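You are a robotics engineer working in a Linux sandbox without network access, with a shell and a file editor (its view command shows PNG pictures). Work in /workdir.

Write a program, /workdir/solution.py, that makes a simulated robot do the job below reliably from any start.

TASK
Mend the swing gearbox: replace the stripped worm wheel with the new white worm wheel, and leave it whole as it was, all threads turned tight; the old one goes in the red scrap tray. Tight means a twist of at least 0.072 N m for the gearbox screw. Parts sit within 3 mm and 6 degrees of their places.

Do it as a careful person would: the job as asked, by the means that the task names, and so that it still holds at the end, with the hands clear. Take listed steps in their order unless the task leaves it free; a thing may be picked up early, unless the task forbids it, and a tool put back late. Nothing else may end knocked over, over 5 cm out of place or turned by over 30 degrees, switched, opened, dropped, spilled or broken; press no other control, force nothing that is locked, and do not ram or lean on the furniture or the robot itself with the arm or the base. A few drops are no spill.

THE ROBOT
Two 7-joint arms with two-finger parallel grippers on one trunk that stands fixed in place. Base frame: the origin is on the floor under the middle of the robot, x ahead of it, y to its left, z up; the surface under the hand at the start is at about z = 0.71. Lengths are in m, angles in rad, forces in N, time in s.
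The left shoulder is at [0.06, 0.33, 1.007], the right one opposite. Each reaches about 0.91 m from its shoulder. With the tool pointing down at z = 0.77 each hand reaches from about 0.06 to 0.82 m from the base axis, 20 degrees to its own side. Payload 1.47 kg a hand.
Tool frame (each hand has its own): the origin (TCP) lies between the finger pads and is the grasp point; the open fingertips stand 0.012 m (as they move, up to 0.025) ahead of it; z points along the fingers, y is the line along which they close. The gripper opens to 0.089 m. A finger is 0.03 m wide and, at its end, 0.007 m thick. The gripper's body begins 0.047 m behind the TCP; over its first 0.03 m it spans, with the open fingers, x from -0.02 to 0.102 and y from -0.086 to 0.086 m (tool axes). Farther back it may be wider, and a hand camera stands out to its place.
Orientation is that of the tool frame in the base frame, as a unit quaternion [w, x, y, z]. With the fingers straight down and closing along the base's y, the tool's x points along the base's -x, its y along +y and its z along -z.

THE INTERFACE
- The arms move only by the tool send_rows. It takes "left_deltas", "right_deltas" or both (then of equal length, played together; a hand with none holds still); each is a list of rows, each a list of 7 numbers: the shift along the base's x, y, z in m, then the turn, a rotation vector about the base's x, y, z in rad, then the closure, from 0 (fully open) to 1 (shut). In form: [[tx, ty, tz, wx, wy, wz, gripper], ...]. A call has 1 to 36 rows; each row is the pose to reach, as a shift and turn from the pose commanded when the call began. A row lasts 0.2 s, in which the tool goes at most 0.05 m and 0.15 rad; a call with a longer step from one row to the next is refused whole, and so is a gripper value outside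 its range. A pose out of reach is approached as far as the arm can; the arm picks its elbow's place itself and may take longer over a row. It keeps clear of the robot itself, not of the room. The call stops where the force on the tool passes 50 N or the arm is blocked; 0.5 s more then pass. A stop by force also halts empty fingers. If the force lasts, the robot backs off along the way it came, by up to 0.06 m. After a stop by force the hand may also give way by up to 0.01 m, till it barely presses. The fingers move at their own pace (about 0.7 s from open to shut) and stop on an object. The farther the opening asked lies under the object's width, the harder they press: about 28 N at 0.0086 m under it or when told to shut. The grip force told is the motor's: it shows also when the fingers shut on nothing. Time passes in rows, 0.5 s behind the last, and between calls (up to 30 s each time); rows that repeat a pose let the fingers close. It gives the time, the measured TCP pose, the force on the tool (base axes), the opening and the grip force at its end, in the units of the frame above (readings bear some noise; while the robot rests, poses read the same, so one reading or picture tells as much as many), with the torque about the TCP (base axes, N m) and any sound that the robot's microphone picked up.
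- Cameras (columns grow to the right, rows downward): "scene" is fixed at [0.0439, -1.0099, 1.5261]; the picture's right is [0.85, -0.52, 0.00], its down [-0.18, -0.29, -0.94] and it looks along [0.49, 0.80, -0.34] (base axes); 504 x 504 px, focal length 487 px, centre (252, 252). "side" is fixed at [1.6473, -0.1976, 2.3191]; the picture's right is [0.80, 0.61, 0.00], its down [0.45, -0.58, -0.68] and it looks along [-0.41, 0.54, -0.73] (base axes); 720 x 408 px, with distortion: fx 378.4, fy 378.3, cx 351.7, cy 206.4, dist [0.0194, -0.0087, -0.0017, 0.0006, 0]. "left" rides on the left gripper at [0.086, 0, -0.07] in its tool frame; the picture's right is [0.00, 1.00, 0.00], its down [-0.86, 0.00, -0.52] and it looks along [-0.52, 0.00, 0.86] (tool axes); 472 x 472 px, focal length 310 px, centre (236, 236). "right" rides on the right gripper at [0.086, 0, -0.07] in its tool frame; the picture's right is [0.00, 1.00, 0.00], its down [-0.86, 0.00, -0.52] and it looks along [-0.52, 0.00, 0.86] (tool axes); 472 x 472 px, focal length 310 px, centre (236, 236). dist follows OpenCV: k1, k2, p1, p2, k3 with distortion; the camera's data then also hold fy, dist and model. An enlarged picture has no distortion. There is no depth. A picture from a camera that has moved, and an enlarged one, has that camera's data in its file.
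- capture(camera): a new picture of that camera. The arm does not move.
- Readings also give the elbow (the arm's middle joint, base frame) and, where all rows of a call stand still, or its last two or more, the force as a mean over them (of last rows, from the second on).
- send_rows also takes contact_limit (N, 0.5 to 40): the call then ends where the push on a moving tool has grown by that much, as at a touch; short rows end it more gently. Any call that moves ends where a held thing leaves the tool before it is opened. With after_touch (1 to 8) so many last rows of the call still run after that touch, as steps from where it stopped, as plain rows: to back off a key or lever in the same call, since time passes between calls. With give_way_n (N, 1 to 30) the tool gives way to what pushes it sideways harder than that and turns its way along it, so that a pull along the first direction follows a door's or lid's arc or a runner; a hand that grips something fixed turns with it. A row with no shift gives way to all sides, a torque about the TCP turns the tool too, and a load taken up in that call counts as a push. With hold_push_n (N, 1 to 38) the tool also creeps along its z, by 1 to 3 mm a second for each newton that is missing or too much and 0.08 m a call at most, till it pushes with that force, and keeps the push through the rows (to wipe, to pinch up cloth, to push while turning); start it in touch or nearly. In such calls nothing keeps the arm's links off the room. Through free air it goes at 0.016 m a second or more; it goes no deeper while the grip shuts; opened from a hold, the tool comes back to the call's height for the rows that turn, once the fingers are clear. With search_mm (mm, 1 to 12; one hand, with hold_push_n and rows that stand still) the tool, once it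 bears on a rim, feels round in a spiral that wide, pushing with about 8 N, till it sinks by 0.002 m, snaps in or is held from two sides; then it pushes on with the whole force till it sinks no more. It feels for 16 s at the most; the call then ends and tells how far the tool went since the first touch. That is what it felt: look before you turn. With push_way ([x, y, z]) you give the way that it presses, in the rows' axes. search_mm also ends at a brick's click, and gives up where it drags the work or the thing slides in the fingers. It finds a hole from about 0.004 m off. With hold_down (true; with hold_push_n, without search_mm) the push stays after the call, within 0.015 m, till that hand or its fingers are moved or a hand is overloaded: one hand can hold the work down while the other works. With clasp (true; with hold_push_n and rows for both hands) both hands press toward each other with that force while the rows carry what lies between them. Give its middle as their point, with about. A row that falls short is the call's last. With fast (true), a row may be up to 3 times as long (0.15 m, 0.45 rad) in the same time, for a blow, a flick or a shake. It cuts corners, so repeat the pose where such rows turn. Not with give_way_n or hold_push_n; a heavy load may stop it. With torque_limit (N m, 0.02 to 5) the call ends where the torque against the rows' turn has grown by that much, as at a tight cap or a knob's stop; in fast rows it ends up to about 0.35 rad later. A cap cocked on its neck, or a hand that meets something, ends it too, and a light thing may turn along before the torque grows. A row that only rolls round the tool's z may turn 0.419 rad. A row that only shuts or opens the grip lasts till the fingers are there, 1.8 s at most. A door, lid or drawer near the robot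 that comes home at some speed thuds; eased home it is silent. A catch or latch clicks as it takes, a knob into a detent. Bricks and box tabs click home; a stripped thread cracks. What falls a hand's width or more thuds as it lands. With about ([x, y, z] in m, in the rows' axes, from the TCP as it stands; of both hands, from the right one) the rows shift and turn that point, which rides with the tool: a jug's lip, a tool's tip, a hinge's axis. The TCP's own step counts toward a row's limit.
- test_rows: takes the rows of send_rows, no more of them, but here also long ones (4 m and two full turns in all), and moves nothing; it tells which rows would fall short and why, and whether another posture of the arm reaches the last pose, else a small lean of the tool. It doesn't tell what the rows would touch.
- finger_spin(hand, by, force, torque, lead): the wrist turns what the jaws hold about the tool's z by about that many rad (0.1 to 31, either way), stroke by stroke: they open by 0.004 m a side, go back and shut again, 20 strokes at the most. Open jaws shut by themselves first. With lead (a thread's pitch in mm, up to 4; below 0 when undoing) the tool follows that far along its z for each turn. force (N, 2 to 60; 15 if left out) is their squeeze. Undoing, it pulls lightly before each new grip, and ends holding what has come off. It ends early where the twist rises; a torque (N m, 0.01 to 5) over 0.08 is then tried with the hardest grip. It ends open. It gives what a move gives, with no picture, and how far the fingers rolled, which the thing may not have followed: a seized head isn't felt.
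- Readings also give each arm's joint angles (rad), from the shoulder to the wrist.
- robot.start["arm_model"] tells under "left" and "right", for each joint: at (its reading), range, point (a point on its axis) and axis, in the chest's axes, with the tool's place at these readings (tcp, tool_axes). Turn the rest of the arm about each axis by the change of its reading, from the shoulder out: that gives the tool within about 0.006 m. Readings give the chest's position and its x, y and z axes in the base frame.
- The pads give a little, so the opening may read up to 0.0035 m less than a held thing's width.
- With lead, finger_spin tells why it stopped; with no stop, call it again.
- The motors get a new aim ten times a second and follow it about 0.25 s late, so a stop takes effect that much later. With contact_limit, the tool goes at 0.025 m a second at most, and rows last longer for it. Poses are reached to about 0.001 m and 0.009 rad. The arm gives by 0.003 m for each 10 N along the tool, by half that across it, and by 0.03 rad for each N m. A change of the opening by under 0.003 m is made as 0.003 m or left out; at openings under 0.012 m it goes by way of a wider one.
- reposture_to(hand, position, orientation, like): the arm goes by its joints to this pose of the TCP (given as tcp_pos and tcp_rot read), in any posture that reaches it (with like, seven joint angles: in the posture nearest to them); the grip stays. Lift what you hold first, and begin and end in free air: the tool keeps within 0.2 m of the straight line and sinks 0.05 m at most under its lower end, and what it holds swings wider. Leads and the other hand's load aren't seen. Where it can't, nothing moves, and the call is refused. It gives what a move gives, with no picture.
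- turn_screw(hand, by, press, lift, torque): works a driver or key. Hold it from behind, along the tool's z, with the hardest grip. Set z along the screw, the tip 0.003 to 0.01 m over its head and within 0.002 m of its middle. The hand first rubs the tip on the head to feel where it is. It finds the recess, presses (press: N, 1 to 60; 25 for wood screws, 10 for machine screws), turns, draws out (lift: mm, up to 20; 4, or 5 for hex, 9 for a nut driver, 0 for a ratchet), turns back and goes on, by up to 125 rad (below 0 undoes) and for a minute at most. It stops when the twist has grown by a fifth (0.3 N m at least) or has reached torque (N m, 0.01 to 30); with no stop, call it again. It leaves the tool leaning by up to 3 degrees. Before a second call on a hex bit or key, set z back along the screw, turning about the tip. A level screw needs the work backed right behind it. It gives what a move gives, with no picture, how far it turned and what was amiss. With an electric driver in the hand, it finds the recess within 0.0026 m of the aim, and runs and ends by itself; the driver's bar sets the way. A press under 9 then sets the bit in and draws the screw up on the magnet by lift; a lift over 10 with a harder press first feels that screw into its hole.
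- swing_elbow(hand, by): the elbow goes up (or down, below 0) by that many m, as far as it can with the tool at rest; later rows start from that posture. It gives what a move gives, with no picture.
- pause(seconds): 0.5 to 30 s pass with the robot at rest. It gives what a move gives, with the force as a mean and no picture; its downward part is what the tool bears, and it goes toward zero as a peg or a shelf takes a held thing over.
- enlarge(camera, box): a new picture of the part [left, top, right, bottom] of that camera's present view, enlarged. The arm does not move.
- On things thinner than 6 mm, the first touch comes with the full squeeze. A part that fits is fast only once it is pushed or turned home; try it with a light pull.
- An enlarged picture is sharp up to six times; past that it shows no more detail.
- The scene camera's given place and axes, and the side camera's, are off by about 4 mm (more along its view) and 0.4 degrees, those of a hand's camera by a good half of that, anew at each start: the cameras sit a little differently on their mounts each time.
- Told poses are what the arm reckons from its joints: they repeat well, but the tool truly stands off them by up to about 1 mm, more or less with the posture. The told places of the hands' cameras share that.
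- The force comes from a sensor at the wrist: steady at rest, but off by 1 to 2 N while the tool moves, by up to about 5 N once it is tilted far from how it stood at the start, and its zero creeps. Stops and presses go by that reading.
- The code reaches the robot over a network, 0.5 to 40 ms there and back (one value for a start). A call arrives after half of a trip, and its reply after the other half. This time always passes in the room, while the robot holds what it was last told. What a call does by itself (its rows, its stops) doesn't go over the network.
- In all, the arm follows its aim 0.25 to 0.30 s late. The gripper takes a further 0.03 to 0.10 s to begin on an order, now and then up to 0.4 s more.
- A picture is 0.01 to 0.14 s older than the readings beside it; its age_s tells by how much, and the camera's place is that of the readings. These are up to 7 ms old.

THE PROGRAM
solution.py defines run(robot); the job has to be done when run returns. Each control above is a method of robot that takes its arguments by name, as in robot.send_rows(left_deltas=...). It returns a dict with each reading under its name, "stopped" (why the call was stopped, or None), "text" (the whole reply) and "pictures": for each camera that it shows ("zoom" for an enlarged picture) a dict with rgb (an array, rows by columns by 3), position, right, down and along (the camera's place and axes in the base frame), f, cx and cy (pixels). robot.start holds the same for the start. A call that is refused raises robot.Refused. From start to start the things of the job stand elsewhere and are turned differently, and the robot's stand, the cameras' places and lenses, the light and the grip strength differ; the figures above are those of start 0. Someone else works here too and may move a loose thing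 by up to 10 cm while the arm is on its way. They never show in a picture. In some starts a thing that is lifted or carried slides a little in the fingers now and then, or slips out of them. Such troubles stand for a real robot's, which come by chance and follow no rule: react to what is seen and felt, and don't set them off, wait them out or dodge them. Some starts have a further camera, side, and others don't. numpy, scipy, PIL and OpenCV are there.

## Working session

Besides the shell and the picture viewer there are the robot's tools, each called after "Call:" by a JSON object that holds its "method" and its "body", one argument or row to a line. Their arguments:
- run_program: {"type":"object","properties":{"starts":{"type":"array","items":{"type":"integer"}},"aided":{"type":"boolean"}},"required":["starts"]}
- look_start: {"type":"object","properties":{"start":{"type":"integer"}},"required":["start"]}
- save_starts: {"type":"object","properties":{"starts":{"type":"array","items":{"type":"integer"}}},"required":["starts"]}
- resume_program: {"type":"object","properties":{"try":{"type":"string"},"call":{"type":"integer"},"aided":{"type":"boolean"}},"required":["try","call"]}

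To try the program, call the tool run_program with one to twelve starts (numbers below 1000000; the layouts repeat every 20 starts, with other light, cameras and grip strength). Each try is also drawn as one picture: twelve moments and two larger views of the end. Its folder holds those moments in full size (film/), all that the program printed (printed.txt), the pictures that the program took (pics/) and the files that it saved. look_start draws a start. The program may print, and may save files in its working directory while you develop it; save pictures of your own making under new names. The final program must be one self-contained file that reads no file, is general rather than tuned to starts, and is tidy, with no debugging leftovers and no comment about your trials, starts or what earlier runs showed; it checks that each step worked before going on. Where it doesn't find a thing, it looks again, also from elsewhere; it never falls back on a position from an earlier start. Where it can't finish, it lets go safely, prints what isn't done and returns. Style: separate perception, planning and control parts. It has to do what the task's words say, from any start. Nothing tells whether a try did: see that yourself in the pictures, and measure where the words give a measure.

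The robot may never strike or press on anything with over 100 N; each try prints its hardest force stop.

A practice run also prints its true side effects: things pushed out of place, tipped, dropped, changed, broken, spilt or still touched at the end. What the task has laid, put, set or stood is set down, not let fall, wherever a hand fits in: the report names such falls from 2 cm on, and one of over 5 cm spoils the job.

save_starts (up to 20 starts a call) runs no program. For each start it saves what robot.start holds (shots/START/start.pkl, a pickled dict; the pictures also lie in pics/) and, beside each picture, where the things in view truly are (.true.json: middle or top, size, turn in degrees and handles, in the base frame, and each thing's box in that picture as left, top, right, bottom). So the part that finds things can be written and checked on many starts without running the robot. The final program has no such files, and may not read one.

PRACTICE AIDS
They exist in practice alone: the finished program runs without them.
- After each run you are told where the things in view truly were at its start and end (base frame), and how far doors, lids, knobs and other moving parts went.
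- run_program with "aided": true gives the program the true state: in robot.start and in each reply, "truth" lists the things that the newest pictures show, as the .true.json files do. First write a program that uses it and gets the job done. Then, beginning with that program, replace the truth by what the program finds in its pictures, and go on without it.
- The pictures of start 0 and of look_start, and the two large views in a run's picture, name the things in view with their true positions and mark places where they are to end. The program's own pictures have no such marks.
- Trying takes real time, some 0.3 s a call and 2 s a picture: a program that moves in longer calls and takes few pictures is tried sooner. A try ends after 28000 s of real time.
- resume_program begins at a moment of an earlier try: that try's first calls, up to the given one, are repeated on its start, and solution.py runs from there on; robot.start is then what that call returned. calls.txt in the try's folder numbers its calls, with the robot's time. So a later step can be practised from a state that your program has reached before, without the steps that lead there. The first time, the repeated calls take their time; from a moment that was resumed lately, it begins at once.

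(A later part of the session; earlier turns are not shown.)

```bash
cd /workdir; cat src/e_job.py
```

```text
# ---------------------------------------------------------------------------------------------
# The job
# ---------------------------------------------------------------------------------------------

STROKE_RISE = 0.0007 * HALF_STROKE / np.pi
SCREW_GAP = 0.016
TIGHT_TWIST = 0.18


class Job:
    """The steps of the repair, each with its checks."""

    def __init__(self, robot):
        self.left, self.right = Arm(robot, "left"), Arm(robot, "right")
        self.gearbox = None
        self.driver = None
        self.spots = {}
        self.tops = {}

    # Finding things

    def search(self, arm, name, near, recognise):
        """Look around a place from one lookout after the other till recognise(view) finds a thing."""
        for place, heading in lookouts(arm.side, near[:2]):
            arm.travel(place, heading)
            found = recognise(arm.look())
            if found is not None:
                return found
        raise Unfinished(f"the {name} is not to be seen")

    def search_closed_gearbox(self, near, within):
        def recognise(view):
            for top, _ in find_part(view, KNOB, at(near, KNOB.seat + KNOB.height), within, count=4):
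                close = self.right.look(at(top, HEAD_TOP), 0.075)
                top, score = find_part(close, KNOB, top, 0.008)[0]
                pattern = find_pattern(close, HEAD_RIMS, at(top, HEAD_TOP), 0.006)
                if score > 0.6 and pattern.count >= 2:
                    return pattern
            return None

        return self.search(self.right, "gearbox", near, recognise)

    def inspect(self, rims, z, heading=None):
        """Look straight down on the gearbox's screws or holes, and take its place from them."""
        arm, known = self.right, self.gearbox
        heading = work_heading(known) if heading is None else heading
        arm.travel(inspection_place(known.centre, heading), heading)
        view = arm.look(at(known.centre, z), 0.062)
        seen = find_pattern(view, rims, at(known.centre, z), 0.012, known.axis)
        if seen.count < 2:
            raise Unfinished("the gearbox is not to be seen")
        self.gearbox = seen
        return view, seen

    def locate(self, arm, part, heading):
        """Hover over a loose part and return the place of its top."""
        def sight(top, aside=0.0):
            place = at(top[:2] + aside * unit(heading + np.pi / 2), top[2] + HOVER)
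            arm.travel(place, nearest_heading(arm.side, top, heading), gap=part.open_gap,
                       height=CRUISE if length(top[:2] - arm.aim[:2]) > 0.07 else 0)
            view = arm.look(top, 0.035)
            return (view, *find_part(view, part, top, 0.018)[0])

        def recognise(view):
            for top, _ in find_part(view, part, self.tops[part], 0.22, count=4):
                top, score = find_part(arm.look(top, 0.04), part, top, 0.008)[0]
                if score > 0.8:
                    return top
            return None

        if part in self.spots:
            _, top, score = sight(self.tops[part])
            if score > 0.8 and length(top - self.tops[part]) < 0.006:
                return top
        top = self.search(arm, part.name, self.tops[part], recognise)
        aside = -0.06 * np.sign(unit(heading + np.pi / 2) @ unit(azimuth(arm.side, top)))
        sightings = [sight(top, aside), sight(top)]
        if min(score for _, _, score in sightings) < 0.8:
            raise Unfinished(f"the {part.name} is not to be seen from close by")
        return crossing([(view, seen) for view, seen, _ in sightings])

    def survey(self):
        """Find the gearbox and the driver, calibrate the right camera, and choose parking spots."""
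        arm = self.right
        self.left.rest()
        self.gearbox = self.search_closed_gearbox(WORK_AREAS["right"], 0.3)
        self.driver = self.search(arm, "screwdriver", WORK_AREAS["right"],
                                  lambda view: find_driver(view, WORK_AREAS["right"], 0.3))
        front = np.array([self.driver.butt[0] - 0.1, self.gearbox.centre[1]])
        place = within_reach("right", front - [0.04, 0], LOOKOUT)
        arm.travel(place, nearest_heading("right", place, np.pi), gap=0)
        grid = Grid(front, 0.3, 0.003)
        clutter_map = clutter(arm.look(), grid)

        ahead = azimuth("right", self.gearbox.centre)
        self.gearbox = self.inspect_anew(ahead + 1.4)
        arm.camera.calibrate([self.inspect(HEAD_RIMS, HEAD_TOP, ahead + side) for side in (1.4, -1.4)])
        self.inspect(HEAD_RIMS, HEAD_TOP)

        taken = []
        for part in (COVER, COLLAR, KNOB, OLD_WHEEL):
            room = 0.055 if part is COVER else 0.02
            sides = ("left", "right") if part is OLD_WHEEL else ("right",)
            self.spots[part] = parking_spot(grid, clutter_map, self.gearbox, self.driver, taken, room, sides)
            taken.append((self.spots[part], room))
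        board = self.driver.butt + 0.1 * unit(self.driver.direction) + [0.06, 0]
        self.tops[NEW_WHEEL] = at(board, BOARD_TOP + NEW_WHEEL.height)

    def inspect_anew(self, heading):
        arm, centre = self.right, self.gearbox.centre
        arm.travel(inspection_place(centre, heading), heading)
        return find_pattern(arm.look(at(centre, HEAD_TOP), 0.065), HEAD_RIMS, at(centre, HEAD_TOP), 0.012)

    # Handling the parts

    def grasp(self, arm, part, top, heading):
        """From above a part, go down around it and grip it."""
        grasp = top + (FINGERTIP - part.depth) * UP
        arm.move(top + (FINGERTIP + 0.012) * UP, heading, np.zeros(3), part.open_gap)
        if arm.touch(grasp, 4) and arm.place[2] > grasp[2] + 0.003:
            raise Unfinished(f"the fingers met something beside the {part.name}")
        arm.grip(0)
        self.check_hold(arm, part)

    def check_hold(self, arm, part):
        """Make sure that the part is in the hand; returns how far its top is off the tool's axis."""
        top = arm.place + (FINGERTIP - part.depth) * arm.axes[:, 2]
        seen, score = find_part(arm.look(top, 0.025), part, top, 0.008, by_colour=False)[0]
        if not arm.holds(part.width):
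            raise Slipped(f"the {part.name} is not in the hand")
        return length(seen - top) if score > 0.5 else None

    def take_off(self, part, heading):
        """Lift the uppermost part off the spindle."""
        arm = self.right
        if arm.gap > 0:
            self.grasp(arm, part, at(self.gearbox.centre, part.seat + part.height), heading)
        if arm.touch(arm.aim + 0.014 * UP, 7) and arm.holds(part.width):
            raise Unfinished(f"the {part.name} does not come off")
        arm.rise(SPINDLE_TOP + 0.018 + part.hang, step=0.012)
        self.check_hold(arm, part)

    def pick_up(self, arm, part, heading):
        top = self.locate(arm, part, heading)
        self.grasp(arm, part, top, nearest_heading(arm.side, top, heading))
        arm.rise(arm.aim[2] + 0.025, step=0.01)
        self.check_hold(arm, part)

    def set_down(self, arm, part, xy, floor):
        """Stand the part in the hand on the bench or in the tray, and see that it stands there."""
        z = floor + part.hang
        arm.travel(at(xy, z + 0.025), nearest_heading(arm.side, xy, arm.heading), SPINDLE_TOP + 0.018 + part.hang)
        self.check_hold(arm, part)
        if not arm.touch(at(xy, z - 0.006), 3):
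            raise Unfinished(f"nothing bears the {part.name}")
        arm.grip(part.open_gap)
        top = at(xy, floor + part.height)
        arm.rise(top[2] + HOVER)
        self.tops[part], score = find_part(arm.look(top, 0.035), part, top, 0.012)[0]
        if score < 0.8:
            raise Unfinished(f"the {part.name} does not stand where it was put")

    def put_on(self, part, heading_to_axis=None):
        """Slide the part in the right hand down the spindle to its seat."""
        arm = self.right
        if part is KNOB:
            self.inspect(HEAD_RIMS, HEAD_TOP)
        else:
            self.inspect(HOLE_RIMS, HOUSING_TOP)
        centre = self.gearbox.centre
        heading = arm.heading
        if heading_to_axis is not None:
            heading += wrap(self.gearbox.axis + heading_to_axis - heading)
        arm.move(at(centre, SPINDLE_TOP + 0.018 + part.hang), heading)
        self.check_hold(arm, part)
        z = part.seat + part.hang
        arm.move(at(centre, SPINDLE_TOP + 0.004 + part.hang))
        for _ in range(5):
            before = arm.place[2]
            arm.touch(at(arm.aim, z - 0.003), 4)
            if z + 0.0015 < arm.place[2] > before - 0.001:
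                arm.stay(11, hold_push_n=35 if part is KNOB else 10, search_mm=3)
            if arm.place[2] < z + 0.0015:
                break
        if arm.place[2] > z + 0.0025:
            raise Unfinished(f"the {part.name} does not go down to its seat")
        self.check_hold(arm, part)
        arm.grip(part.open_gap)
        arm.rise(CRUISE)

    def pull_knob(self):
        """Pull the knob loose with the right hand while the left one holds the gearbox down."""
        left, right = self.left, self.right
        for hold in hold_downs(self.gearbox):
            route = [left.pose(hold.backed_off(0.1, 0.17), hold.heading, hold.lean, 0),
                     left.pose(hold.backed_off(0.03, 0.03), hold.heading, hold.lean, 0)]
            halfway = left.pose((left.aim + route[0][0]) / 2, (left.heading + hold.heading) / 2, hold.lean / 2, 0)
            if left.can_follow([halfway, *route, left.pose(hold.backed_off(0, -0.008), hold.heading, hold.lean)]):
                break
        else:
            raise Unfinished("the left hand cannot get to the gearbox to hold it down")
        top = at(self.gearbox.centre, KNOB.seat + KNOB.height)
        heading = nearest_heading("right", top, hold.side + np.pi)
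        right.travel(top + HOVER * UP, heading)
        self.grasp(right, KNOB, top, heading)
        left.follow([*route, left.pose(hold.backed_off(0, 0.008), hold.heading, hold.lean, 0)])
        if not left.touch(hold.backed_off(0, -0.01), 5):
            raise Unfinished("the left hand does not bear on the gearbox")
        left.stay(7, hold_push_n=24, push_way=[0, 0, -1], hold_down=True)
        seated = right.place[2]
        while right.place[2] < seated + 0.005 and right.force[2] > -40:
            right.move(right.aim + 0.002 * UP)
        left.follow([left.pose(hold.backed_off(0, 0.012), hold.heading, hold.lean), *route[::-1]])
        left.rest()

    # The screws

    def feel_head(self, xy):
        """How far a screw's head stands over its seat, felt with shut fingers."""
        arm = self.right
        arm.rise(HEAD_TOP + FINGERTIP + 0.016)
        arm.grip(0)
        arm.touch(at(xy, HEAD_TOP + FINGERTIP - 0.003), 2)
        height = arm.place[2] - FINGERTIP - HEAD_TOP
        arm.rise(HEAD_TOP + FINGERTIP + 0.016)
        return height

    def spin(self, xy, way, strokes):
        """Turn a screw by its head with the fingers: way is 1 to undo it and -1 to run it down."""
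        arm = self.right
        first, last = (azimuth("right", xy) + end * way * HALF_STROKE for end in (-1, 1))
        plate = HOUSING_TOP + PLATE + FINGERTIP
        arm.travel(at(xy, plate + 0.02), first, SPINDLE_TOP + FINGERTIP + 0.015, SCREW_GAP)
        arm.touch(at(xy, plate - 0.003), 3)
        low = at(xy, arm.place[2] + 0.0006)
        start, end = (low, low + STROKE_RISE * UP)[::way]
        arm.move(start)
        for _ in range(strokes):
            arm.follow([arm.pose(gap=SCREW_GAP), arm.pose(start, first, gap=SCREW_GAP),
                        arm.pose(start, first, gap=0), arm.pose(end, last, gap=0)])
        arm.grip(SCREW_GAP)

    def undo_screws(self):
        for k in range(3):
            xy = self.inspect(HEAD_RIMS, HEAD_TOP + THREAD * k / 3)[1].places[k]
            strokes = 11
            for _ in range(3):
                self.spin(xy, 1, strokes)
                missing = THREAD - self.feel_head(xy)
                if missing < 0.0011:
                    break
                strokes = int(missing / STROKE_RISE) + 1
            else:
                raise Unfinished("a screw does not come loose")

    def run_down_screws(self):
        for k in range(3):
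            xy = self.inspect(HEAD_RIMS, HEAD_TOP + THREAD * (1 - k / 3))[1].places[k]
            strokes = 10
            for _ in range(3):
                self.spin(xy, -1, strokes)
                left_over = self.feel_head(xy)
                if left_over < 0.001:
                    break
                strokes = int(min(left_over, THREAD) / STROKE_RISE) + 1
            else:
                raise Unfinished("a screw does not take its thread")

    # The screwdriver

    def sight_driver(self):
        """Hover over the driver's handle and take its place anew."""
        arm = self.right
        for _ in range(4):
            known = self.driver
            arm.travel(at(known.butt + 0.022 * unit(known.direction), DRIVER_AXIS + 0.143),
                       nearest_heading("right", known.butt, known.direction), gap=0.052)
            seen = find_driver(arm.look(), known.butt, 0.15)
            self.driver = seen or self.search(arm, "screwdriver", known.butt,
                                              lambda view: find_driver(view, known.butt, 0.3))
            if seen and length(seen.butt - known.butt) < 0.01:
                return
        raise Unfinished("the screwdriver is not to be seen from close by")

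    def cradle_pose(self):
        butt, direction = self.driver.butt, self.driver.direction
        return at(butt + 0.022 * unit(direction), DRIVER_AXIS + 0.013), nearest_heading("right", butt, direction)

    def left_to_handover(self):
        self.left.travel(HANDOVER + [0, 0.26, 0.02], np.pi / 2, gap=0.06)
        self.left.move(HANDOVER + [0, 0.16, 0], lean=[-np.pi / 2, 0, 0])

    def left_takes_driver(self):
        left = self.left
        left.move(HANDOVER + [0, 0.06, 0])
        left.touch(HANDOVER + [0, 0.008, 0], 4)
        left.grip(0)
        if not left.holds(NECK_WIDTH):
            raise Slipped("the left hand has missed the screwdriver")
        self.right.grip(0.055)

    def right_takes_driver(self):
        self.right.grip(0)
        if not self.right.holds(HANDLE_WIDTH):
            raise Slipped("the right hand has missed the screwdriver")
        self.left.grip(0.06)
        self.left.move(HANDOVER + [0, 0.24, 0])

    def fetch_driver(self):
        """Take the driver from its cradle and, with the left hand's help, grip it from behind."""
        right = self.right
        self.sight_driver()
        self.left_to_handover()
        self.sight_driver()
        grasp, heading = self.cradle_pose()
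        right.move(grasp + 0.04 * UP, heading)
        right.touch(grasp, 4)
        right.grip(0)
        right.rise(grasp[2] + 0.04, step=0.01)
        right.look()
        if not right.holds(HANDLE_WIDTH):
            raise Slipped("the screwdriver is not in the hand")
        place, lean = crosswise_pose()
        right.travel(HANDOVER + [0.02, -0.19, -0.05], -np.pi / 2)
        right.follow([right.pose(place - [0, 0.05, 0], lean=lean), right.pose(place, lean=lean)])
        self.left.look()
        self.left_takes_driver()
        right.move(HANDOVER + 0.06 * UP, lean=np.zeros(3), dwell=2)
        self.right_takes_driver()
        self.left.look()

    def return_driver(self):
        """Change back to the grip from the side and lay the driver in its cradle."""
        right = self.right
        right.travel(HANDOVER + 0.06 * UP, -np.pi / 2, SPINDLE_TOP + 0.012 + DRIVER_REACH)
        self.left.look()
        self.left_takes_driver()
        place, lean = crosswise_pose()
        right.move(place, lean=lean, dwell=2)
        self.right_takes_driver()
        right.follow([right.pose(place - [0, 0.05, 0]), right.pose(HANDOVER + [0.02, -0.19, -0.05], lean=np.zeros(3))])
        grasp, heading = self.cradle_pose()
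        right.travel(grasp + 0.035 * UP, heading)
        right.look()
        right.touch(grasp - 0.004 * UP, 3)
        right.grip(0.052)
        right.rise(CRUISE)
        self.left.rest()
        cradled = self.driver
        self.sight_driver()
        if length(self.driver.butt - cradled.butt) > 0.02:
            raise Unfinished("the screwdriver does not lie in its cradle")

    def measure_tip(self, heading):
        """The driver's tip in the tool's axes: its length by touch, the rest by sight."""
        arm, driver = self.right, self.driver
        aside = unit(driver.direction + np.pi / 2)
        board = driver.butt + 0.1 * unit(driver.direction) + 0.035 * aside * np.sign(aside[0])
        arm.travel(at(board, BOARD_TOP + DRIVER_REACH + 0.02), heading, SPINDLE_TOP + 0.012 + DRIVER_REACH)
        if not arm.touch(at(board, BOARD_TOP + DRIVER_REACH - 0.02), 2):
            raise Slipped("the screwdriver's tip is not to be felt")
        ahead = arm.place[2] - BOARD_TOP + 0.0005
        arm.move(at(board + 0.02 * unit(heading), BOARD_TOP + ahead + 0.06), dwell=1)
        view = arm.look(arm.place + ahead * arm.axes[:, 2], 0.02)
        pixel = find_tip(view)
        if pixel is None:
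            raise Unfinished("the screwdriver's tip is not to be seen")
        eye, ray = (view.eye - arm.place) @ arm.axes, view.ray(pixel) @ arm.axes
        return eye + ray * (ahead - eye[2]) / ray[2]

    def tighten(self, xy, tip, heading):
        """Turn one screw tight with the driver; tells whether the twist was felt."""
        arm = self.right

        def bring_tip(goal, dwell=0):
            place, lean = driver_pose(goal, tip, heading)
            arm.move(place, heading, lean, dwell=dwell)

        clear = SPINDLE_TOP + 0.012
        bring_tip(at(arm.place + arm.axes @ tip, clear))
        bring_tip(at(xy, clear))
        bring_tip(at(xy, HEAD_TOP + 0.03), dwell=1)
        xy, score = find_head(arm.look(at(xy, HEAD_TOP), 0.02), xy, 0.006)
        if score < 0.6:
            return False
        goal = at(xy, HEAD_TOP + 0.006)
        for _ in range(5):
            bring_tip(goal)
            if length((arm.place + arm.axes @ tip)[:2] - xy) < 0.0008:
                break
        arm.look(at(xy, HEAD_TOP), 0.02)
        tight = False
        if "twist" in arm.turn_screw(by=20, press=10, lift=4, torque=0.12):
            slack = arm.twist
            arm.stay(5, hold_push_n=10)
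            while arm.roll < 2.85 and arm.twist - slack < TIGHT_TWIST:
                arm.move(heading=arm.heading - 0.1, dwell=1)
            tight = arm.twist - slack >= TIGHT_TWIST
            arm.move(heading=arm.heading + 0.05)
        arm.rise(arm.aim[2] + 0.02, step=0.01)
        return tight

    def tighten_screws(self):
        screws = self.inspect(HEAD_RIMS, HEAD_TOP)[1].places
        self.fetch_driver()
        heading = azimuth("right", self.gearbox.centre) + 1.4
        for xy in screws:
            for _ in range(3):
                if self.tighten(xy, self.measure_tip(heading), heading):
                    break
            else:
                raise Unfinished("a screw could not be turned tight")
        self.return_driver()

    # The whole

    def scrap_old_wheel(self):
        left = self.left
        self.right.rest()

        def find_the_tray(near):
            return self.search(left, "tray", near, lambda view: find_tray(view, near, 0.3))

        tray = find_the_tray(WORK_AREAS["left"])
        self.pick_up(left, OLD_WHEEL, np.pi)
        self.set_down(left, OLD_WHEEL, find_the_tray(tray), TRAY_FLOOR)
        left.look()
        left.rest()

    def run(self):
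        right = self.right
        self.survey()
        self.pull_knob()
        self.take_off(KNOB, None)
        knob_heading = right.heading
        self.set_down(right, KNOB, self.spots[KNOB], TABLE)
        self.undo_screws()
        self.inspect(HEAD_RIMS, HEAD_TOP + THREAD)
        heading = work_heading(self.gearbox)
        heading_to_axis = heading - self.gearbox.axis
        for part in (COVER, COLLAR, OLD_WHEEL):
            if part is not COVER:
                self.inspect(HOLE_RIMS, HOUSING_TOP)
            right.gap = part.open_gap
            self.take_off(part, heading)
            self.set_down(right, part, self.spots[part], TABLE)
        self.scrap_old_wheel()
        self.pick_up(right, NEW_WHEEL, np.pi)
        self.put_on(NEW_WHEEL)
        self.pick_up(right, COLLAR, heading)
        self.put_on(COLLAR)
        top = self.locate(right, COVER, heading)
        screws = at(top, TABLE + SCREW_LENGTH)
        find_pattern(right.look(screws, 0.06), HEAD_RIMS, screws, 0.004)
        self.pick_up(right, COVER, heading)
        self.put_on(COVER, heading_to_axis)
        self.run_down_screws()
        self.tighten_screws()
        self.pick_up(right, KNOB, knob_heading)
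        self.put_on(KNOB)
        self.inspect(HEAD_RIMS, HEAD_TOP)
        right.rest()


def run(robot):
    try:
        Job(robot).run()
        print("The gearbox is mended.")
    except Unfinished as trouble:
        print(f"Not finished: {trouble}.")
```

```bash
cd /workdir; ls runs | tail -30; for f in lg ev pl slide grid pics use lay; do echo "--- $f"; cat tools/$f.py; done
```

```text
016_start8
017_start1
017_start17
017_start18
017_start8
018_start0
019_start0
019_start3
019_start7
020_start100
020_start101
020_start102
020_start103
020_start104
020_start105
020_start106
020_start107
021_start100
021_start101
021_start102
021_start103
021_start104
021_start105
021_start106
021_start108
021_start109
021_start110
021_start111
021_start112
022_start103
--- lg
import sys,re
# lg.py run first last : compact log view
run=sys.argv[1]; a=int(sys.argv[2]); b=int(sys.argv[3]); w=int(sys.argv[4]) if len(sys.argv)>4 else 170
n=0
for l in open(f'/workdir/runs/{run}/log.txt'):
    l=l.rstrip()
    m=re.match(r'(\d+) ',l)
    if m: n=int(m.group(1))
    if a<=n<=b and not re.match(r'\d+ (enlarge|capture)',l):
        l=l.replace('send_ ','').replace('contact_limit','cl').replace('out of reach, approached as far as the arm can','OOR'); l=re.sub(r'stops so far: \d+( \| )?','',l); l=re.sub(r'head pan[^|]*','',l)
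        print(l[:w])
--- ev
import sys,re
# ev.py run [first last w]: notes and unusual events only
a=int(sys.argv[2]) if len(sys.argv)>2 else 0; b=int(sys.argv[3]) if len(sys.argv)>3 else 9999; w=int(sys.argv[4]) if len(sys.argv)>4 else 150
n=0;t=0;where=''
for l in open(f'/workdir/runs/{sys.argv[1]}/log.txt'):
    l=l.rstrip(); m=re.match(r'(\d+) (\d+)?',l)
    if m: n=int(m.group(1)); t=m.group(2) or t
    if l.startswith('>>'): where=l[3:].replace('traced>','')
    if not a<=n<=b: continue
    l=l.replace('send_ ','').replace('contact_limit','cl').replace('out of reach, approached as far as the arm can','OOR'); l=re.sub(r'stops so far: \d+( \| )?','',l)
    if l.startswith('##'):
        if not re.search('nest|cutters|leaflet|wire|cloth|rotor|gear scrap',l): print(n,t,'' if 'truth' in l else where[-28:],l[2:w])
    elif re.search(r'OOR|heard|leant|left the tool|blocked|turn_|passed|search',l) and m: print(l[:w+60])
--- pl
import sys,glob,pickle
for f in sorted(glob.glob(f'/workdir/runs/{sys.argv[1]}/p???.pkl')):
    print(f[-7:-4],pickle.load(open(f,'rb'))['label'],end='; ')
--- slide
exec(open('/workdir/tools/use.py').read())
# slide.py prefix: true in-hand offset at each hold check
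for d in sorted(glob.glob(f'/workdir/runs/{sys.argv[1]}*')):
    run=os.path.basename(d); out=[]
    for f in sorted(glob.glob(d+'/p*.pkl')):
        q=pickle.load(open(f,'rb'))
        if 'check_hold' not in q['label'] or not q['truth']: continue
        name=q['label'].split('[')[-1][:-1]; P=PARTS[name]; t=T(q,NAMES[name])
        if not t: continue
        t=t[0]; want=q['tcp']+(FINGERTIP-P.depth+P.height/2)*q['axes'][:,2]; e=(np.array(t['centre'])-want)*1000
        if np.linalg.norm(e[:2])>2.2 or abs(e[2])>1.8 or t['tilt']>2: out.append(f"{os.path.basename(f)[1:-4]} {name} {q['side'][0]} {e.round(1)} t{t['tilt']}")
    print(run,'; '.join(out))
--- grid
import cv2,numpy as np,sys
# grid.py out cols size files...
out=sys.argv[1]; cols=int(sys.argv[2]); sz=int(sys.argv[3]); fs=sys.argv[4:]
ims=[]
for f in fs:
    im=cv2.imread(f)
    if im is None: print('missing',f); continue
    k=sz/max(im.shape[:2]); im=cv2.resize(im,None,fx=k,fy=k,interpolation=cv2.INTER_CUBIC if k>1 else cv2.INTER_AREA)
    c=np.zeros((sz,sz,3),np.uint8); c[:im.shape[0],:im.shape[1]]=im[:sz,:sz]
    lab='/'.join([p for p in f.split('/') if p not in('runs','pics')])[-34:]
    cv2.putText(c,lab,(3,14),0,0.45,(0,255,255),1); ims.append(c)
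while len(ims)%cols: ims.append(np.zeros((sz,sz,3),np.uint8))
cv2.imwrite(out,np.vstack([np.hstack(ims[i:i+cols]) for i in range(0,len(ims),cols)]))
--- pics
import pickle,glob,cv2,numpy as np,os
def load(run,n):
    q=pickle.load(open(f'/workdir/runs/{run}/p{n:03d}.pkl','rb')); q['rgb']=cv2.imread(f'/workdir/runs/{run}/p{n:03d}.png')[:,:,::-1].copy(); q['n']=n; q['run']=run; return q
def labelled(run,test):
    for f in sorted(glob.glob(f'/workdir/runs/{run}/p*.pkl')):
        q=pickle.load(open(f,'rb'))
        if test(q['label']): yield load(run,int(os.path.basename(f)[1:-4]))
def T(q,name): return [t for t in (q['truth'] or []) if t['name']==name]
def sheet(out,ims,cols,size=None):
    if size: ims=[cv2.resize(i,(size,size),interpolation=cv2.INTER_AREA if i.shape[0]>size else cv2.INTER_CUBIC) for i in ims]
    ims=list(ims)
    while len(ims)%cols: ims.append(np.zeros_like(ims[0]))
    cv2.imwrite(out,np.vstack([np.hstack(ims[i:i+cols]) for i in range(0,len(ims),cols)])[:,:,::-1])
def tool(q):
    r,d,a=(np.array(q[k]) for k in('right','down','along'))
    x=-0.8563*d-0.5166*a; z=-0.5166*d+0.8563*a
    return np.array(q['position'])-0.086*x+0.07*z,np.stack([x,r,z],1)
--- use
import sys; sys.path.insert(0,'/workdir/tools')
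from pics import *
for f in ('a_head','b_sight','c_plan'): exec(open(f'/workdir/src/{f}.py').read())
np.set_printoptions(precision=2,suppress=True,linewidth=170)
NAMES={'knob':'cream pull knob','cover':'black gearbox cover','collar':'brass clutch collar','stripped wheel':'stripped worm wheel','white wheel':'white worm wheel'}
PARTS={p.name:p for p in (KNOB,COVER,COLLAR,OLD_WHEEL,NEW_WHEEL)}
def start(s): return pickle.load(open(f'/workdir/shots/{s}/start.pkl','rb'))
def V(q): return View(q,q['gains'],q['mount'])
--- lay
import json,glob,numpy as np
def layout(s):
    T={}
    for f in sorted(glob.glob(f'/workdir/shots/{s}/pics/*.true.json')):
        d=json.load(open(f))
        for t in (d['things'] if isinstance(d,dict) and 'things' in d else d):
            if t['name']!='gearbox screw': T[t['name']]=t
    return T
if __name__=='__main__':
  for s in range(20):
    T=layout(s); g=np.array(T['black gearbox cover']['centre'][:2])
    print(s,g,T['pedestal fan motor']['yaw'],'L %.3f R %.3f'%(np.linalg.norm(g-[.06,.33]),np.linalg.norm(g-[.06,-.33])),'board',T['gear board']['centre'][:2],'tray',T['red scrap tray']['centre'][:2],'wheel',T['white worm wheel']['centre'][:2])
```

View /workdir/start0/pics/000_right.png

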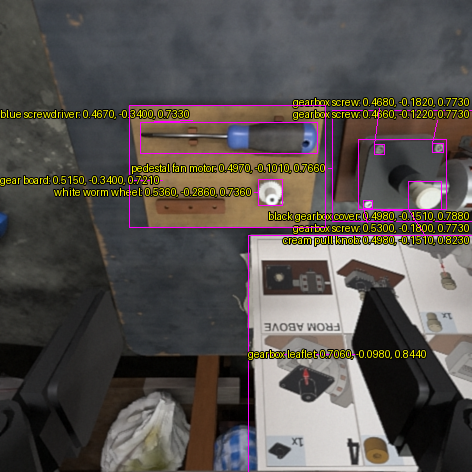

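```bash
cd /workdir; ls runs/021_start103 | head -12; cat runs/021_start103/printed.txt | tail; python tools/lg.py 021_start103 0 75 150; python tools/lay.py
```

```text
calls.txt
film
film.png
log.txt
p005.pkl
p005.png
p006.pkl
p006.png
p008.pkl
p008.png
p010.pkl
p010.png
at call 113 traced>take_off>touch[cover]
Not finished: the cover does not come off.
## truth pedestal fan motor [0.458, -0.098, 0.766] -83.0 0
## truth white worm wheel [0.616, -0.312, 0.736] 158.0 0
## truth black gearbox cover [0.464, -0.148, 0.788] -83.0 0
## truth cream pull knob [0.464, -0.148, 0.823] -83.0 0
## truth blue screwdriver [0.564, -0.341, 0.733] -90.0 0
## truth gear board [0.612, -0.342, 0.721] -90.0 0
## truth red scrap tray [0.612, 0.05, 0.722] -91.0 0
## truth screws [0.43, -0.122, 0.773] 0 [0.437, -0.181, 0.773] 0 [0.499, -0.174, 0.773] 0
>> traced>survey>rest>rise
1 1 l 0.3849 0.0727 1.0759 F 0.0 0.2 0.0 Tz 0.0 o 0.0887 J -0.0 1.4 -2.47 n=1
>> traced>survey>rest
2 4 l 0.3299 0.45 1.0 F 0.2 0.3 0.1 Tz 0.01 o 0.0887 J -0.2 1.3 -1.31 n=15
3 7 repos l 0.33 0.4497 1.0 F 0.1 0.4 -0.1 Tz 0.0 o 0.0887 J -0.0 1.3 0.02 position=[0.33, 0.45, 1.0] orientation=[np.float64(0.0), np.float64(0.97821
>> traced>survey>search_closed_gearbox>search>travel
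4 9 r 0.4798 -0.1696 1.0299 F 0.1 -0.1 -0.1 Tz -0.01 o 0.0887 J -0.1 1.3 -2.35 n=6
>> traced>survey>search_closed_gearbox>search
## truth gearbox leaflet [0.806, -0.098, 0.844] -90.0 0
## truth wire spool [0.45, 0.794, 0.785] -90.0 0
## find_part [(([ 0.4626, -0.1489,0.836 ]), 1.167454719543457), (([ 0.5547, -0.2659,0.836 ]), 1.0699282884597778), (([ 0.4588, -0.1073,0.836 ]), 0.851
>> traced>survey>search_closed_gearbox>search>recognise
## find_part [(([ 0.4626, -0.1489,0.836 ]), 1.3607146739959717)]
## find_pattern Pattern(centre=([ 0.4627, -0.1488]), axis=np.float64(1.6870423041127558), places=([[ 0.4283, -0.1226], [ 0.4355, -0.1821], [ 0.4969, -
>> traced>survey>search>travel
7 11 r 0.4794 -0.1698 1.0299 F 0.1 -0.2 0.0 Tz -0.01 o 0.0887 J -0.1 1.3 -2.35 n=3
>> traced>survey>search
## find_driver Driver(butt=([ 0.5627, -0.2394]), direction=-1.610419082977578)
>> traced>survey>travel
9 13 r 0.4228 -0.1492 1.0304 F 0.1 0.0 0.0 Tz 0.0 o 0.0 J -0.2 1.3 -2.24 n=4
>> traced>survey
>> traced>survey>inspect_anew>travel
11 15 r 0.4754 -0.1959 0.9155 F 0.1 0.0 0.1 Tz 0.0 o 0.0 J -0.1 0.9 -1.46 n=8
>> traced>survey>inspect_anew
## find_pattern Pattern(centre=([ 0.4628, -0.1464]), axis=np.float64(1.6862171693249195), places=([[ 0.4287, -0.1203], [ 0.4354, -0.1798], [ 0.4969, -
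>> traced>survey>inspect>travel
13 16 r 0.4752 -0.1925 0.9153 F 0.0 -0.2 0.0 Tz 0.0 o 0.0 J -0.1 0.9 -1.46 n=3
>> traced>survey>inspect
## find_pattern Pattern(centre=([ 0.4626, -0.1467]), axis=np.float64(1.687183195774475), places=([[ 0.4283, -0.1207], [ 0.4353, -0.1799], [ 0.4968, -0
>> traced>survey>inspect>travel
15 20 r 0.4357 -0.1068 0.9148 F 0.1 -0.3 -0.1 Tz 0.0 o 0.0 J -0.0 0.9 1.54 n=12
>> traced>survey>inspect
## find_pattern Pattern(centre=([ 0.4666, -0.1482]), axis=np.float64(1.6871831958175665), places=([[ 0.4323, -0.1222], [ 0.4393, -0.1815], [ 0.5008, -
>> traced>survey>inspect>travel
17 23 r 0.4718 -0.1965 0.9151 F 0.0 -0.1 0.0 Tz -0.01 o 0.0 J -0.0 0.9 -1.34 n=11
>> traced>survey>inspect
## find_pattern Pattern(centre=([ 0.4646, -0.1476]), axis=np.float64(1.688101546608043), places=([[ 0.4303, -0.1215], [ 0.4373, -0.181 ], [ 0.4988, -0
## parking_spot [ 0.4177 -0.2868]
## parking_spot [ 0.5977 -0.1218]
## parking_spot [ 0.3427 -0.2058]
## parking_spot [0.4927 0.0912]
>> traced>pull_knob>can_follow
19 test_rows l every row is in reach
>> traced>pull_knob>travel
20 26 r 0.4646 -0.1471 0.9159 F 0.1 -0.1 0.2 Tz -0.01 o 0.0 J -0.0 0.9 1.27 n=10
>> traced>pull_knob>grasp[knob]
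21 27 r 0.4648 -0.1472 0.8729 F 0.2 0.0 0.0 Tz 0.0 o 0.0381 J 0.0 0.8 1.25 n=2
>> traced>pull_knob>grasp>touch[knob]
22 29 r 0.464 -0.1477 0.841 F 0.0 -0.1 0.1 Tz 0.0 o 0.0381 J 0.1 0.7 1.23 n=1 cl=4
>> traced>pull_knob>grasp>grip>stay[knob]
23 30 r 0.4643 -0.1479 0.8419 F 0.5 0.5 0.1 Tz 0.01 o 0.0218 J 0.0 0.7 1.23 n=3
>> traced>pull_knob>grasp>check_hold[knob]
## truth screws [0.43, -0.122, 0.773] 0 [0.437, -0.181, 0.773] 0 [0.498, -0.174, 0.773] 0
## find_part [(([ 0.4652, -0.1483,0.8361]), 0.6694133877754211)]
## check_hold 0.00096932966528417
>> traced>pull_knob
25 38 l 0.4318 -0.1103 0.8031 F -0.1 0.3 0.0 Tz -0.01 o 0.0 J 0.0 -1.0 -1.46 n=33
>> traced>pull_knob>touch
26 39 l 0.4317 -0.1101 0.7995 F -0.3 0.5 0.7 Tz 0.01 o 0.0 J 0.0 -1.0 -1.46 n=1 cl=5 stopped in row 1 (left hand): touch
>> traced>pull_knob>stay
27 40 l 0.4315 -0.1099 0.7986 F -6.3 8.5 23.1 Tz -0.09 o 0.0 J 0.0 -1.0 -1.46 n=7 hold_push_n=24 push_way=[0, 0, -1] hold_down=True
>> traced>pull_knob
28 41 r 0.4642 -0.1479 0.8419 F 4.0 0.7 -4.0 Tz 0.0 o 0.0218 J 0.0 0.7 1.23 n=1
29 42 r 0.4642 -0.1479 0.8419 F 5.9 1.6 -8.3 Tz 0.0 o 0.0218 J 0.0 0.7 1.23 n=1
30 43 r 0.4635 -0.1475 0.8484 F 0.6 -0.5 0.1 Tz 0.0 o 0.0218 J 0.0 0.7 1.23 n=1 heard: pop
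31 45 l 0.3646 -0.0369 0.9512 F -0.1 0.4 -0.3 Tz -0.01 o 0.0 J 0.2 -0.6 -1.65 n=6
>> traced>pull_knob>rest>rise
32 46 l 0.3657 -0.0353 0.9654 F -0.3 0.4 -0.4 Tz 0.01 o 0.0 J 0.2 -0.6 -1.67 n=1
>> traced>pull_knob>rest
33 50 l 0.3306 0.4504 0.9999 F 0.2 0.2 -0.3 Tz 0.02 o 0.0 J -0.2 1.3 -1.3 n=18
34 52 repos l 0.3301 0.4501 1.0 F 0.1 0.2 0.1 Tz 0.01 o 0.0 J -0.0 1.3 0.01 position=[0.33, 0.45, 1.0] orientation=[np.float64(0.0), np.float64(0.9782
>> traced>take_off>touch[knob]
35 53 r 0.4644 -0.1473 0.8621 F -0.1 0.0 -0.1 Tz -0.01 o 0.0218 J 0.0 0.8 1.24 n=1 cl=7
>> traced>take_off>rise[knob]
36 54 r 0.4647 -0.1478 0.8736 F 0.2 0.1 0.0 Tz 0.0 o 0.0218 J 0.0 0.8 1.25 n=1
>> traced>take_off>check_hold[knob]
## truth cream pull knob [0.465, -0.148, 0.854] -83.0 0
## find_part [(([ 0.4658, -0.1485,0.8678]), 0.7584751844406128)]
## check_hold 0.0012979984591670103
>> traced>set_down>travel[knob]
38 56 r 0.3424 -0.2067 0.7663 F -0.2 -0.3 -0.1 Tz 0.0 o 0.0218 J -0.0 0.4 1.29 n=8
>> traced>set_down>check_hold[knob]
## truth cream pull knob [0.342, -0.207, 0.747] -83.0 0
## find_part [(([ 0.3435, -0.2045,0.7605]), 0.358855664730072)]
## check_hold None
>> traced>set_down>touch[knob]
40 58 r 0.3435 -0.2051 0.7419 F 0.2 0.0 0.3 Tz 0.0 o 0.0218 J 0.1 0.3 1.22 n=1 cl=3 stopped in row 1 (right hand): touch
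>> traced>set_down>grip>stay[knob]
41 60 r 0.3434 -0.2052 0.7419 F 0.3 0.0 0.3 Tz 0.0 o 0.0371 J 0.1 0.3 1.22 n=3
>> traced>set_down>rise[knob]
42 61 r 0.3429 -0.2062 0.8163 F 0.2 0.2 0.3 Tz -0.01 o 0.0371 J -0.1 0.6 1.34 n=2
>> traced>set_down[knob]
## truth cream pull knob [0.343, -0.206, 0.723] -83.0 0
## find_part [(([ 0.3439, -0.2056,0.736 ]), 1.6200300455093384)]
>> traced>undo_screws>inspect>travel
44 64 r 0.4706 -0.1952 0.9155 F 0.4 -0.1 0.1 Tz 0.0 o 0.0371 J -0.1 0.9 -1.28 n=14
>> traced>undo_screws>inspect
## truth brass clutch collar [0.464, -0.148, 0.795] -83.0 0
## find_pattern Pattern(centre=([ 0.4644, -0.1478]), axis=np.float64(1.685914324884907), places=([[ 0.4301, -0.1216], [ 0.4371, -0.1811], [ 0.4986, -0
>> traced>undo_screws>spin>travel
46 68 r 0.4304 -0.1218 0.8207 F 0.2 0.2 -0.1 Tz 0.0 o 0.016 J 0.1 0.7 2.15 n=14
>> traced>undo_screws>spin>touch
47 70 r 0.43 -0.1215 0.8018 F 0.7 0.1 1.3 Tz 0.01 o 0.0163 J 0.2 0.6 2.11 n=1 cl=3 stopped in row 1 (right hand): touch
>> traced>undo_screws>spin
48 70 r 0.43 -0.1216 0.8019 F 0.5 0.1 0.4 Tz 0.01 o 0.016 J 0.2 0.6 2.11 n=1
49 74 r 0.4297 -0.1214 0.8024 F 0.8 -0.2 -0.1 Tz 0.0 o 0.0088 J 0.0 0.6 -2.29 n=14
50 80 r 0.4301 -0.1216 0.8033 F 0.7 -0.2 -0.2 Tz 0.0 o 0.0088 J 0.0 0.6 -2.28 n=24
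51 86 r 0.4304 -0.1217 0.803 F 0.6 0.2 0.2 Tz 0.0 o 0.0088 J 0.0 0.6 -2.27 n=24
52 92 r 0.4299 -0.1216 0.8031 F 0.1 -0.6 0.4 Tz 0.0 o 0.0088 J 0.0 0.6 -2.29 n=24
53 99 r 0.4295 -0.1215 0.8031 F -2.0 1.7 0.5 Tz 0.0 o 0.0092 J 0.0 0.6 -2.28 n=24
54 105 r 0.4297 -0.1216 0.8029 F 0.5 -0.4 0.0 Tz 0.0 o 0.0088 J 0.0 0.6 -2.28 n=24
55 111 r 0.4303 -0.1216 0.8031 F 0.0 -0.1 0.2 Tz 0.0 o 0.0092 J 0.0 0.6 -2.26 n=24
56 117 r 0.4304 -0.1217 0.8027 F 0.0 -0.2 0.2 Tz -0.01 o 0.0088 J 0.0 0.6 -2.28 n=24
57 122 r 0.4305 -0.1216 0.8034 F 0.0 -0.1 0.1 Tz 0.0 o 0.0088 J 0.0 0.6 -2.29 n=24
58 129 r 0.4301 -0.1214 0.8029 F 0.3 -0.2 0.3 Tz 0.0 o 0.0088 J 0.0 0.6 -2.27 n=24
59 135 r 0.4302 -0.1214 0.803 F 0.3 0.0 0.1 Tz -0.01 o 0.0088 J 0.0 0.6 -2.28 n=24
>> traced>undo_screws>spin>grip>stay
60 136 r 0.4302 -0.1214 0.8031 F 0.4 0.1 0.2 Tz 0.0 o 0.0156 J 0.0 0.6 -2.28 n=3
>> traced>undo_screws>feel_head>rise
61 137 r 0.4302 -0.1215 0.8215 F 0.3 -0.1 0.2 Tz -0.01 o 0.0156 J 0.0 0.7 -2.27 n=1
>> traced>undo_screws>feel_head>grip>stay
62 138 r 0.43 -0.1216 0.8213 F 0.2 0.0 0.2 Tz 0.0 o 0.0 J 0.0 0.7 -2.27 n=3
>> traced>undo_screws>feel_head>touch
63 140 r 0.4302 -0.1212 0.8099 F 0.6 0.2 0.9 Tz 0.0 o 0.0 J 0.0 0.6 -2.27 n=1 cl=2 stopped in row 1 (right hand): touch
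>> traced>undo_screws>feel_head>rise
64 140 r 0.43 -0.1214 0.8209 F 0.4 -0.1 0.0 Tz -0.01 o 0.0 J 0.0 0.7 -2.27 n=1
## feel_head 0.0047999999999999154
>> traced>undo_screws>inspect>travel
65 143 r 0.4703 -0.196 0.9146 F 0.2 0.1 0.2 Tz 0.0 o 0.0 J -0.0 0.9 -1.35 n=9
>> traced>undo_screws>inspect
## truth screws [0.43, -0.122, 0.778] 0 [0.437, -0.181, 0.773] 0 [0.498, -0.174, 0.773] 0
## find_pattern Pattern(centre=([ 0.4643, -0.1475]), axis=np.float64(1.6920015932021883), places=([[ 0.4299, -0.1218], [ 0.4374, -0.1806], [ 0.4984, -
>> traced>undo_screws>spin>travel
67 146 r 0.4369 -0.1807 0.8216 F 0.3 0.0 0.3 Tz 0.0 o 0.016 J 0.0 0.6 2.25 n=14
>> traced>undo_screws>spin>touch
68 148 r 0.4371 -0.1804 0.802 F 0.3 -0.1 1.1 Tz 0.0 o 0.016 J 0.0 0.6 2.25 n=1 cl=3 stopped in row 1 (right hand): touch
>> traced>undo_screws>spin
69 149 r 0.4371 -0.1804 0.802 F 0.3 0.0 0.7 Tz 0.01 o 0.016 J 0.0 0.6 2.25 n=1
70 152 r 0.4374 -0.1814 0.8036 F -0.4 -3.5 0.5 Tz 0.0 o 0.0088 J -0.1 0.6 -2.21 n=14
71 159 r 0.4373 -0.1813 0.8028 F -1.9 -1.9 1.3 Tz 0.01 o 0.0088 J -0.1 0.6 -2.21 n=24
72 165 r 0.4374 -0.1814 0.8033 F -0.3 -3.8 1.1 Tz -0.01 o 0.0088 J -0.1 0.6 -2.21 n=24
73 171 r 0.4379 -0.1815 0.8036 F 0.6 -3.2 0.4 Tz 0.0 o 0.0088 J -0.1 0.6 -2.21 n=24
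74 177 r 0.4377 -0.1816 0.8035 F 1.6 -4.0 0.4 Tz -0.01 o 0.0088 J -0.1 0.6 -2.21 n=24
75 184 r 0.4378 -0.1816 0.8032 F 0.5 -2.8 0.6 Tz 0.0 o 0.0088 J -0.1 0.6 -2.22 n=24
0 [ 0.498 -0.151] -88.0 L 0.651 R 0.473 board [0.515, -0.34] tray [0.509, 0.087] wheel [0.536, -0.286]
1 [ 0.665 -0.005] -90.0 L 0.692 R 0.687 board [0.66, -0.186] tray [0.676, 0.24] wheel [0.717, -0.14]
2 [ 0.528 -0.041] -91.0 L 0.597 R 0.550 board [0.615, -0.24] tray [0.621, 0.181] wheel [0.673, -0.203]
3 [ 0.464 -0.148] -83.0 L 0.626 R 0.443 board [0.612, -0.342] tray [0.612, 0.05] wheel [0.616, -0.312]
4 [ 0.464 -0.101] -97.0 L 0.591 R 0.464 board [0.515, -0.29] tray [0.523, 0.143] wheel [0.53, -0.282]
5 [0.534 0.001] -95.0 L 0.577 R 0.578 board [0.609, -0.205] tray [0.624, 0.239] wheel [0.61, -0.142]
6 [ 0.502 -0.108] -91.0 L 0.622 R 0.495 board [0.515, -0.29] tray [0.525, 0.121] wheel [0.524, -0.291]
7 [ 0.501 -0.05 ] -88.0 L 0.582 R 0.522 board [0.615, -0.24] tray [0.611, 0.193] wheel [0.616, -0.232]
8 [ 0.499 -0.08 ] -42.0 L 0.601 R 0.505 board [0.512, -0.296] tray [0.515, 0.133] wheel [0.529, -0.261]
9 [ 0.472 -0.093] -94.0 L 0.590 R 0.475 board [0.565, -0.29] tray [0.568, 0.138] wheel [0.569, -0.257]
10 [ 0.472 -0.056] -92.0 L 0.565 R 0.495 board [0.515, -0.24] tray [0.518, 0.199] wheel [0.52, -0.265]
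11 [ 0.396 -0.138] -136.0 L 0.576 R 0.387 board [0.515, -0.34] tray [0.514, 0.107] wheel [0.582, -0.362]
12 [ 0.608 -0.104] -92.0 L 0.699 R 0.593 board [0.61, -0.295] tray [0.622, 0.143] wheel [0.667, -0.273]
13 [ 0.459 -0.002] -75.0 L 0.519 R 0.517 board [0.515, -0.19] tray [0.515, 0.23] wheel [0.572, -0.187]
14 [ 0.464 -0.144] -92.0 L 0.623 R 0.445 board [0.515, -0.34] tray [0.515, 0.109] wheel [0.574, -0.318]
15 [ 0.532 -0.049] -92.0 L 0.605 R 0.549 board [0.565, -0.24] tray [0.571, 0.191] wheel [0.62, -0.164]
16 [ 0.576 -0.052] -84.0 L 0.642 R 0.586 board [0.615, -0.24] tray [0.619, 0.181] wheel [0.661, -0.153]
17 [ 0.41  -0.036] -73.0 L 0.506 R 0.457 board [0.565, -0.29] tray [0.568, 0.102] wheel [0.595, -0.282]
18 [ 0.349 -0.039] -136.0 L 0.469 R 0.410 board [0.51, -0.244] tray [0.519, 0.212] wheel [0.587, -0.253]
19 [ 0.461 -0.051] -98.0 L 0.553 R 0.489 board [0.515, -0.24] tray [0.518, 0.206] wheel [0.579, -0.221]
```

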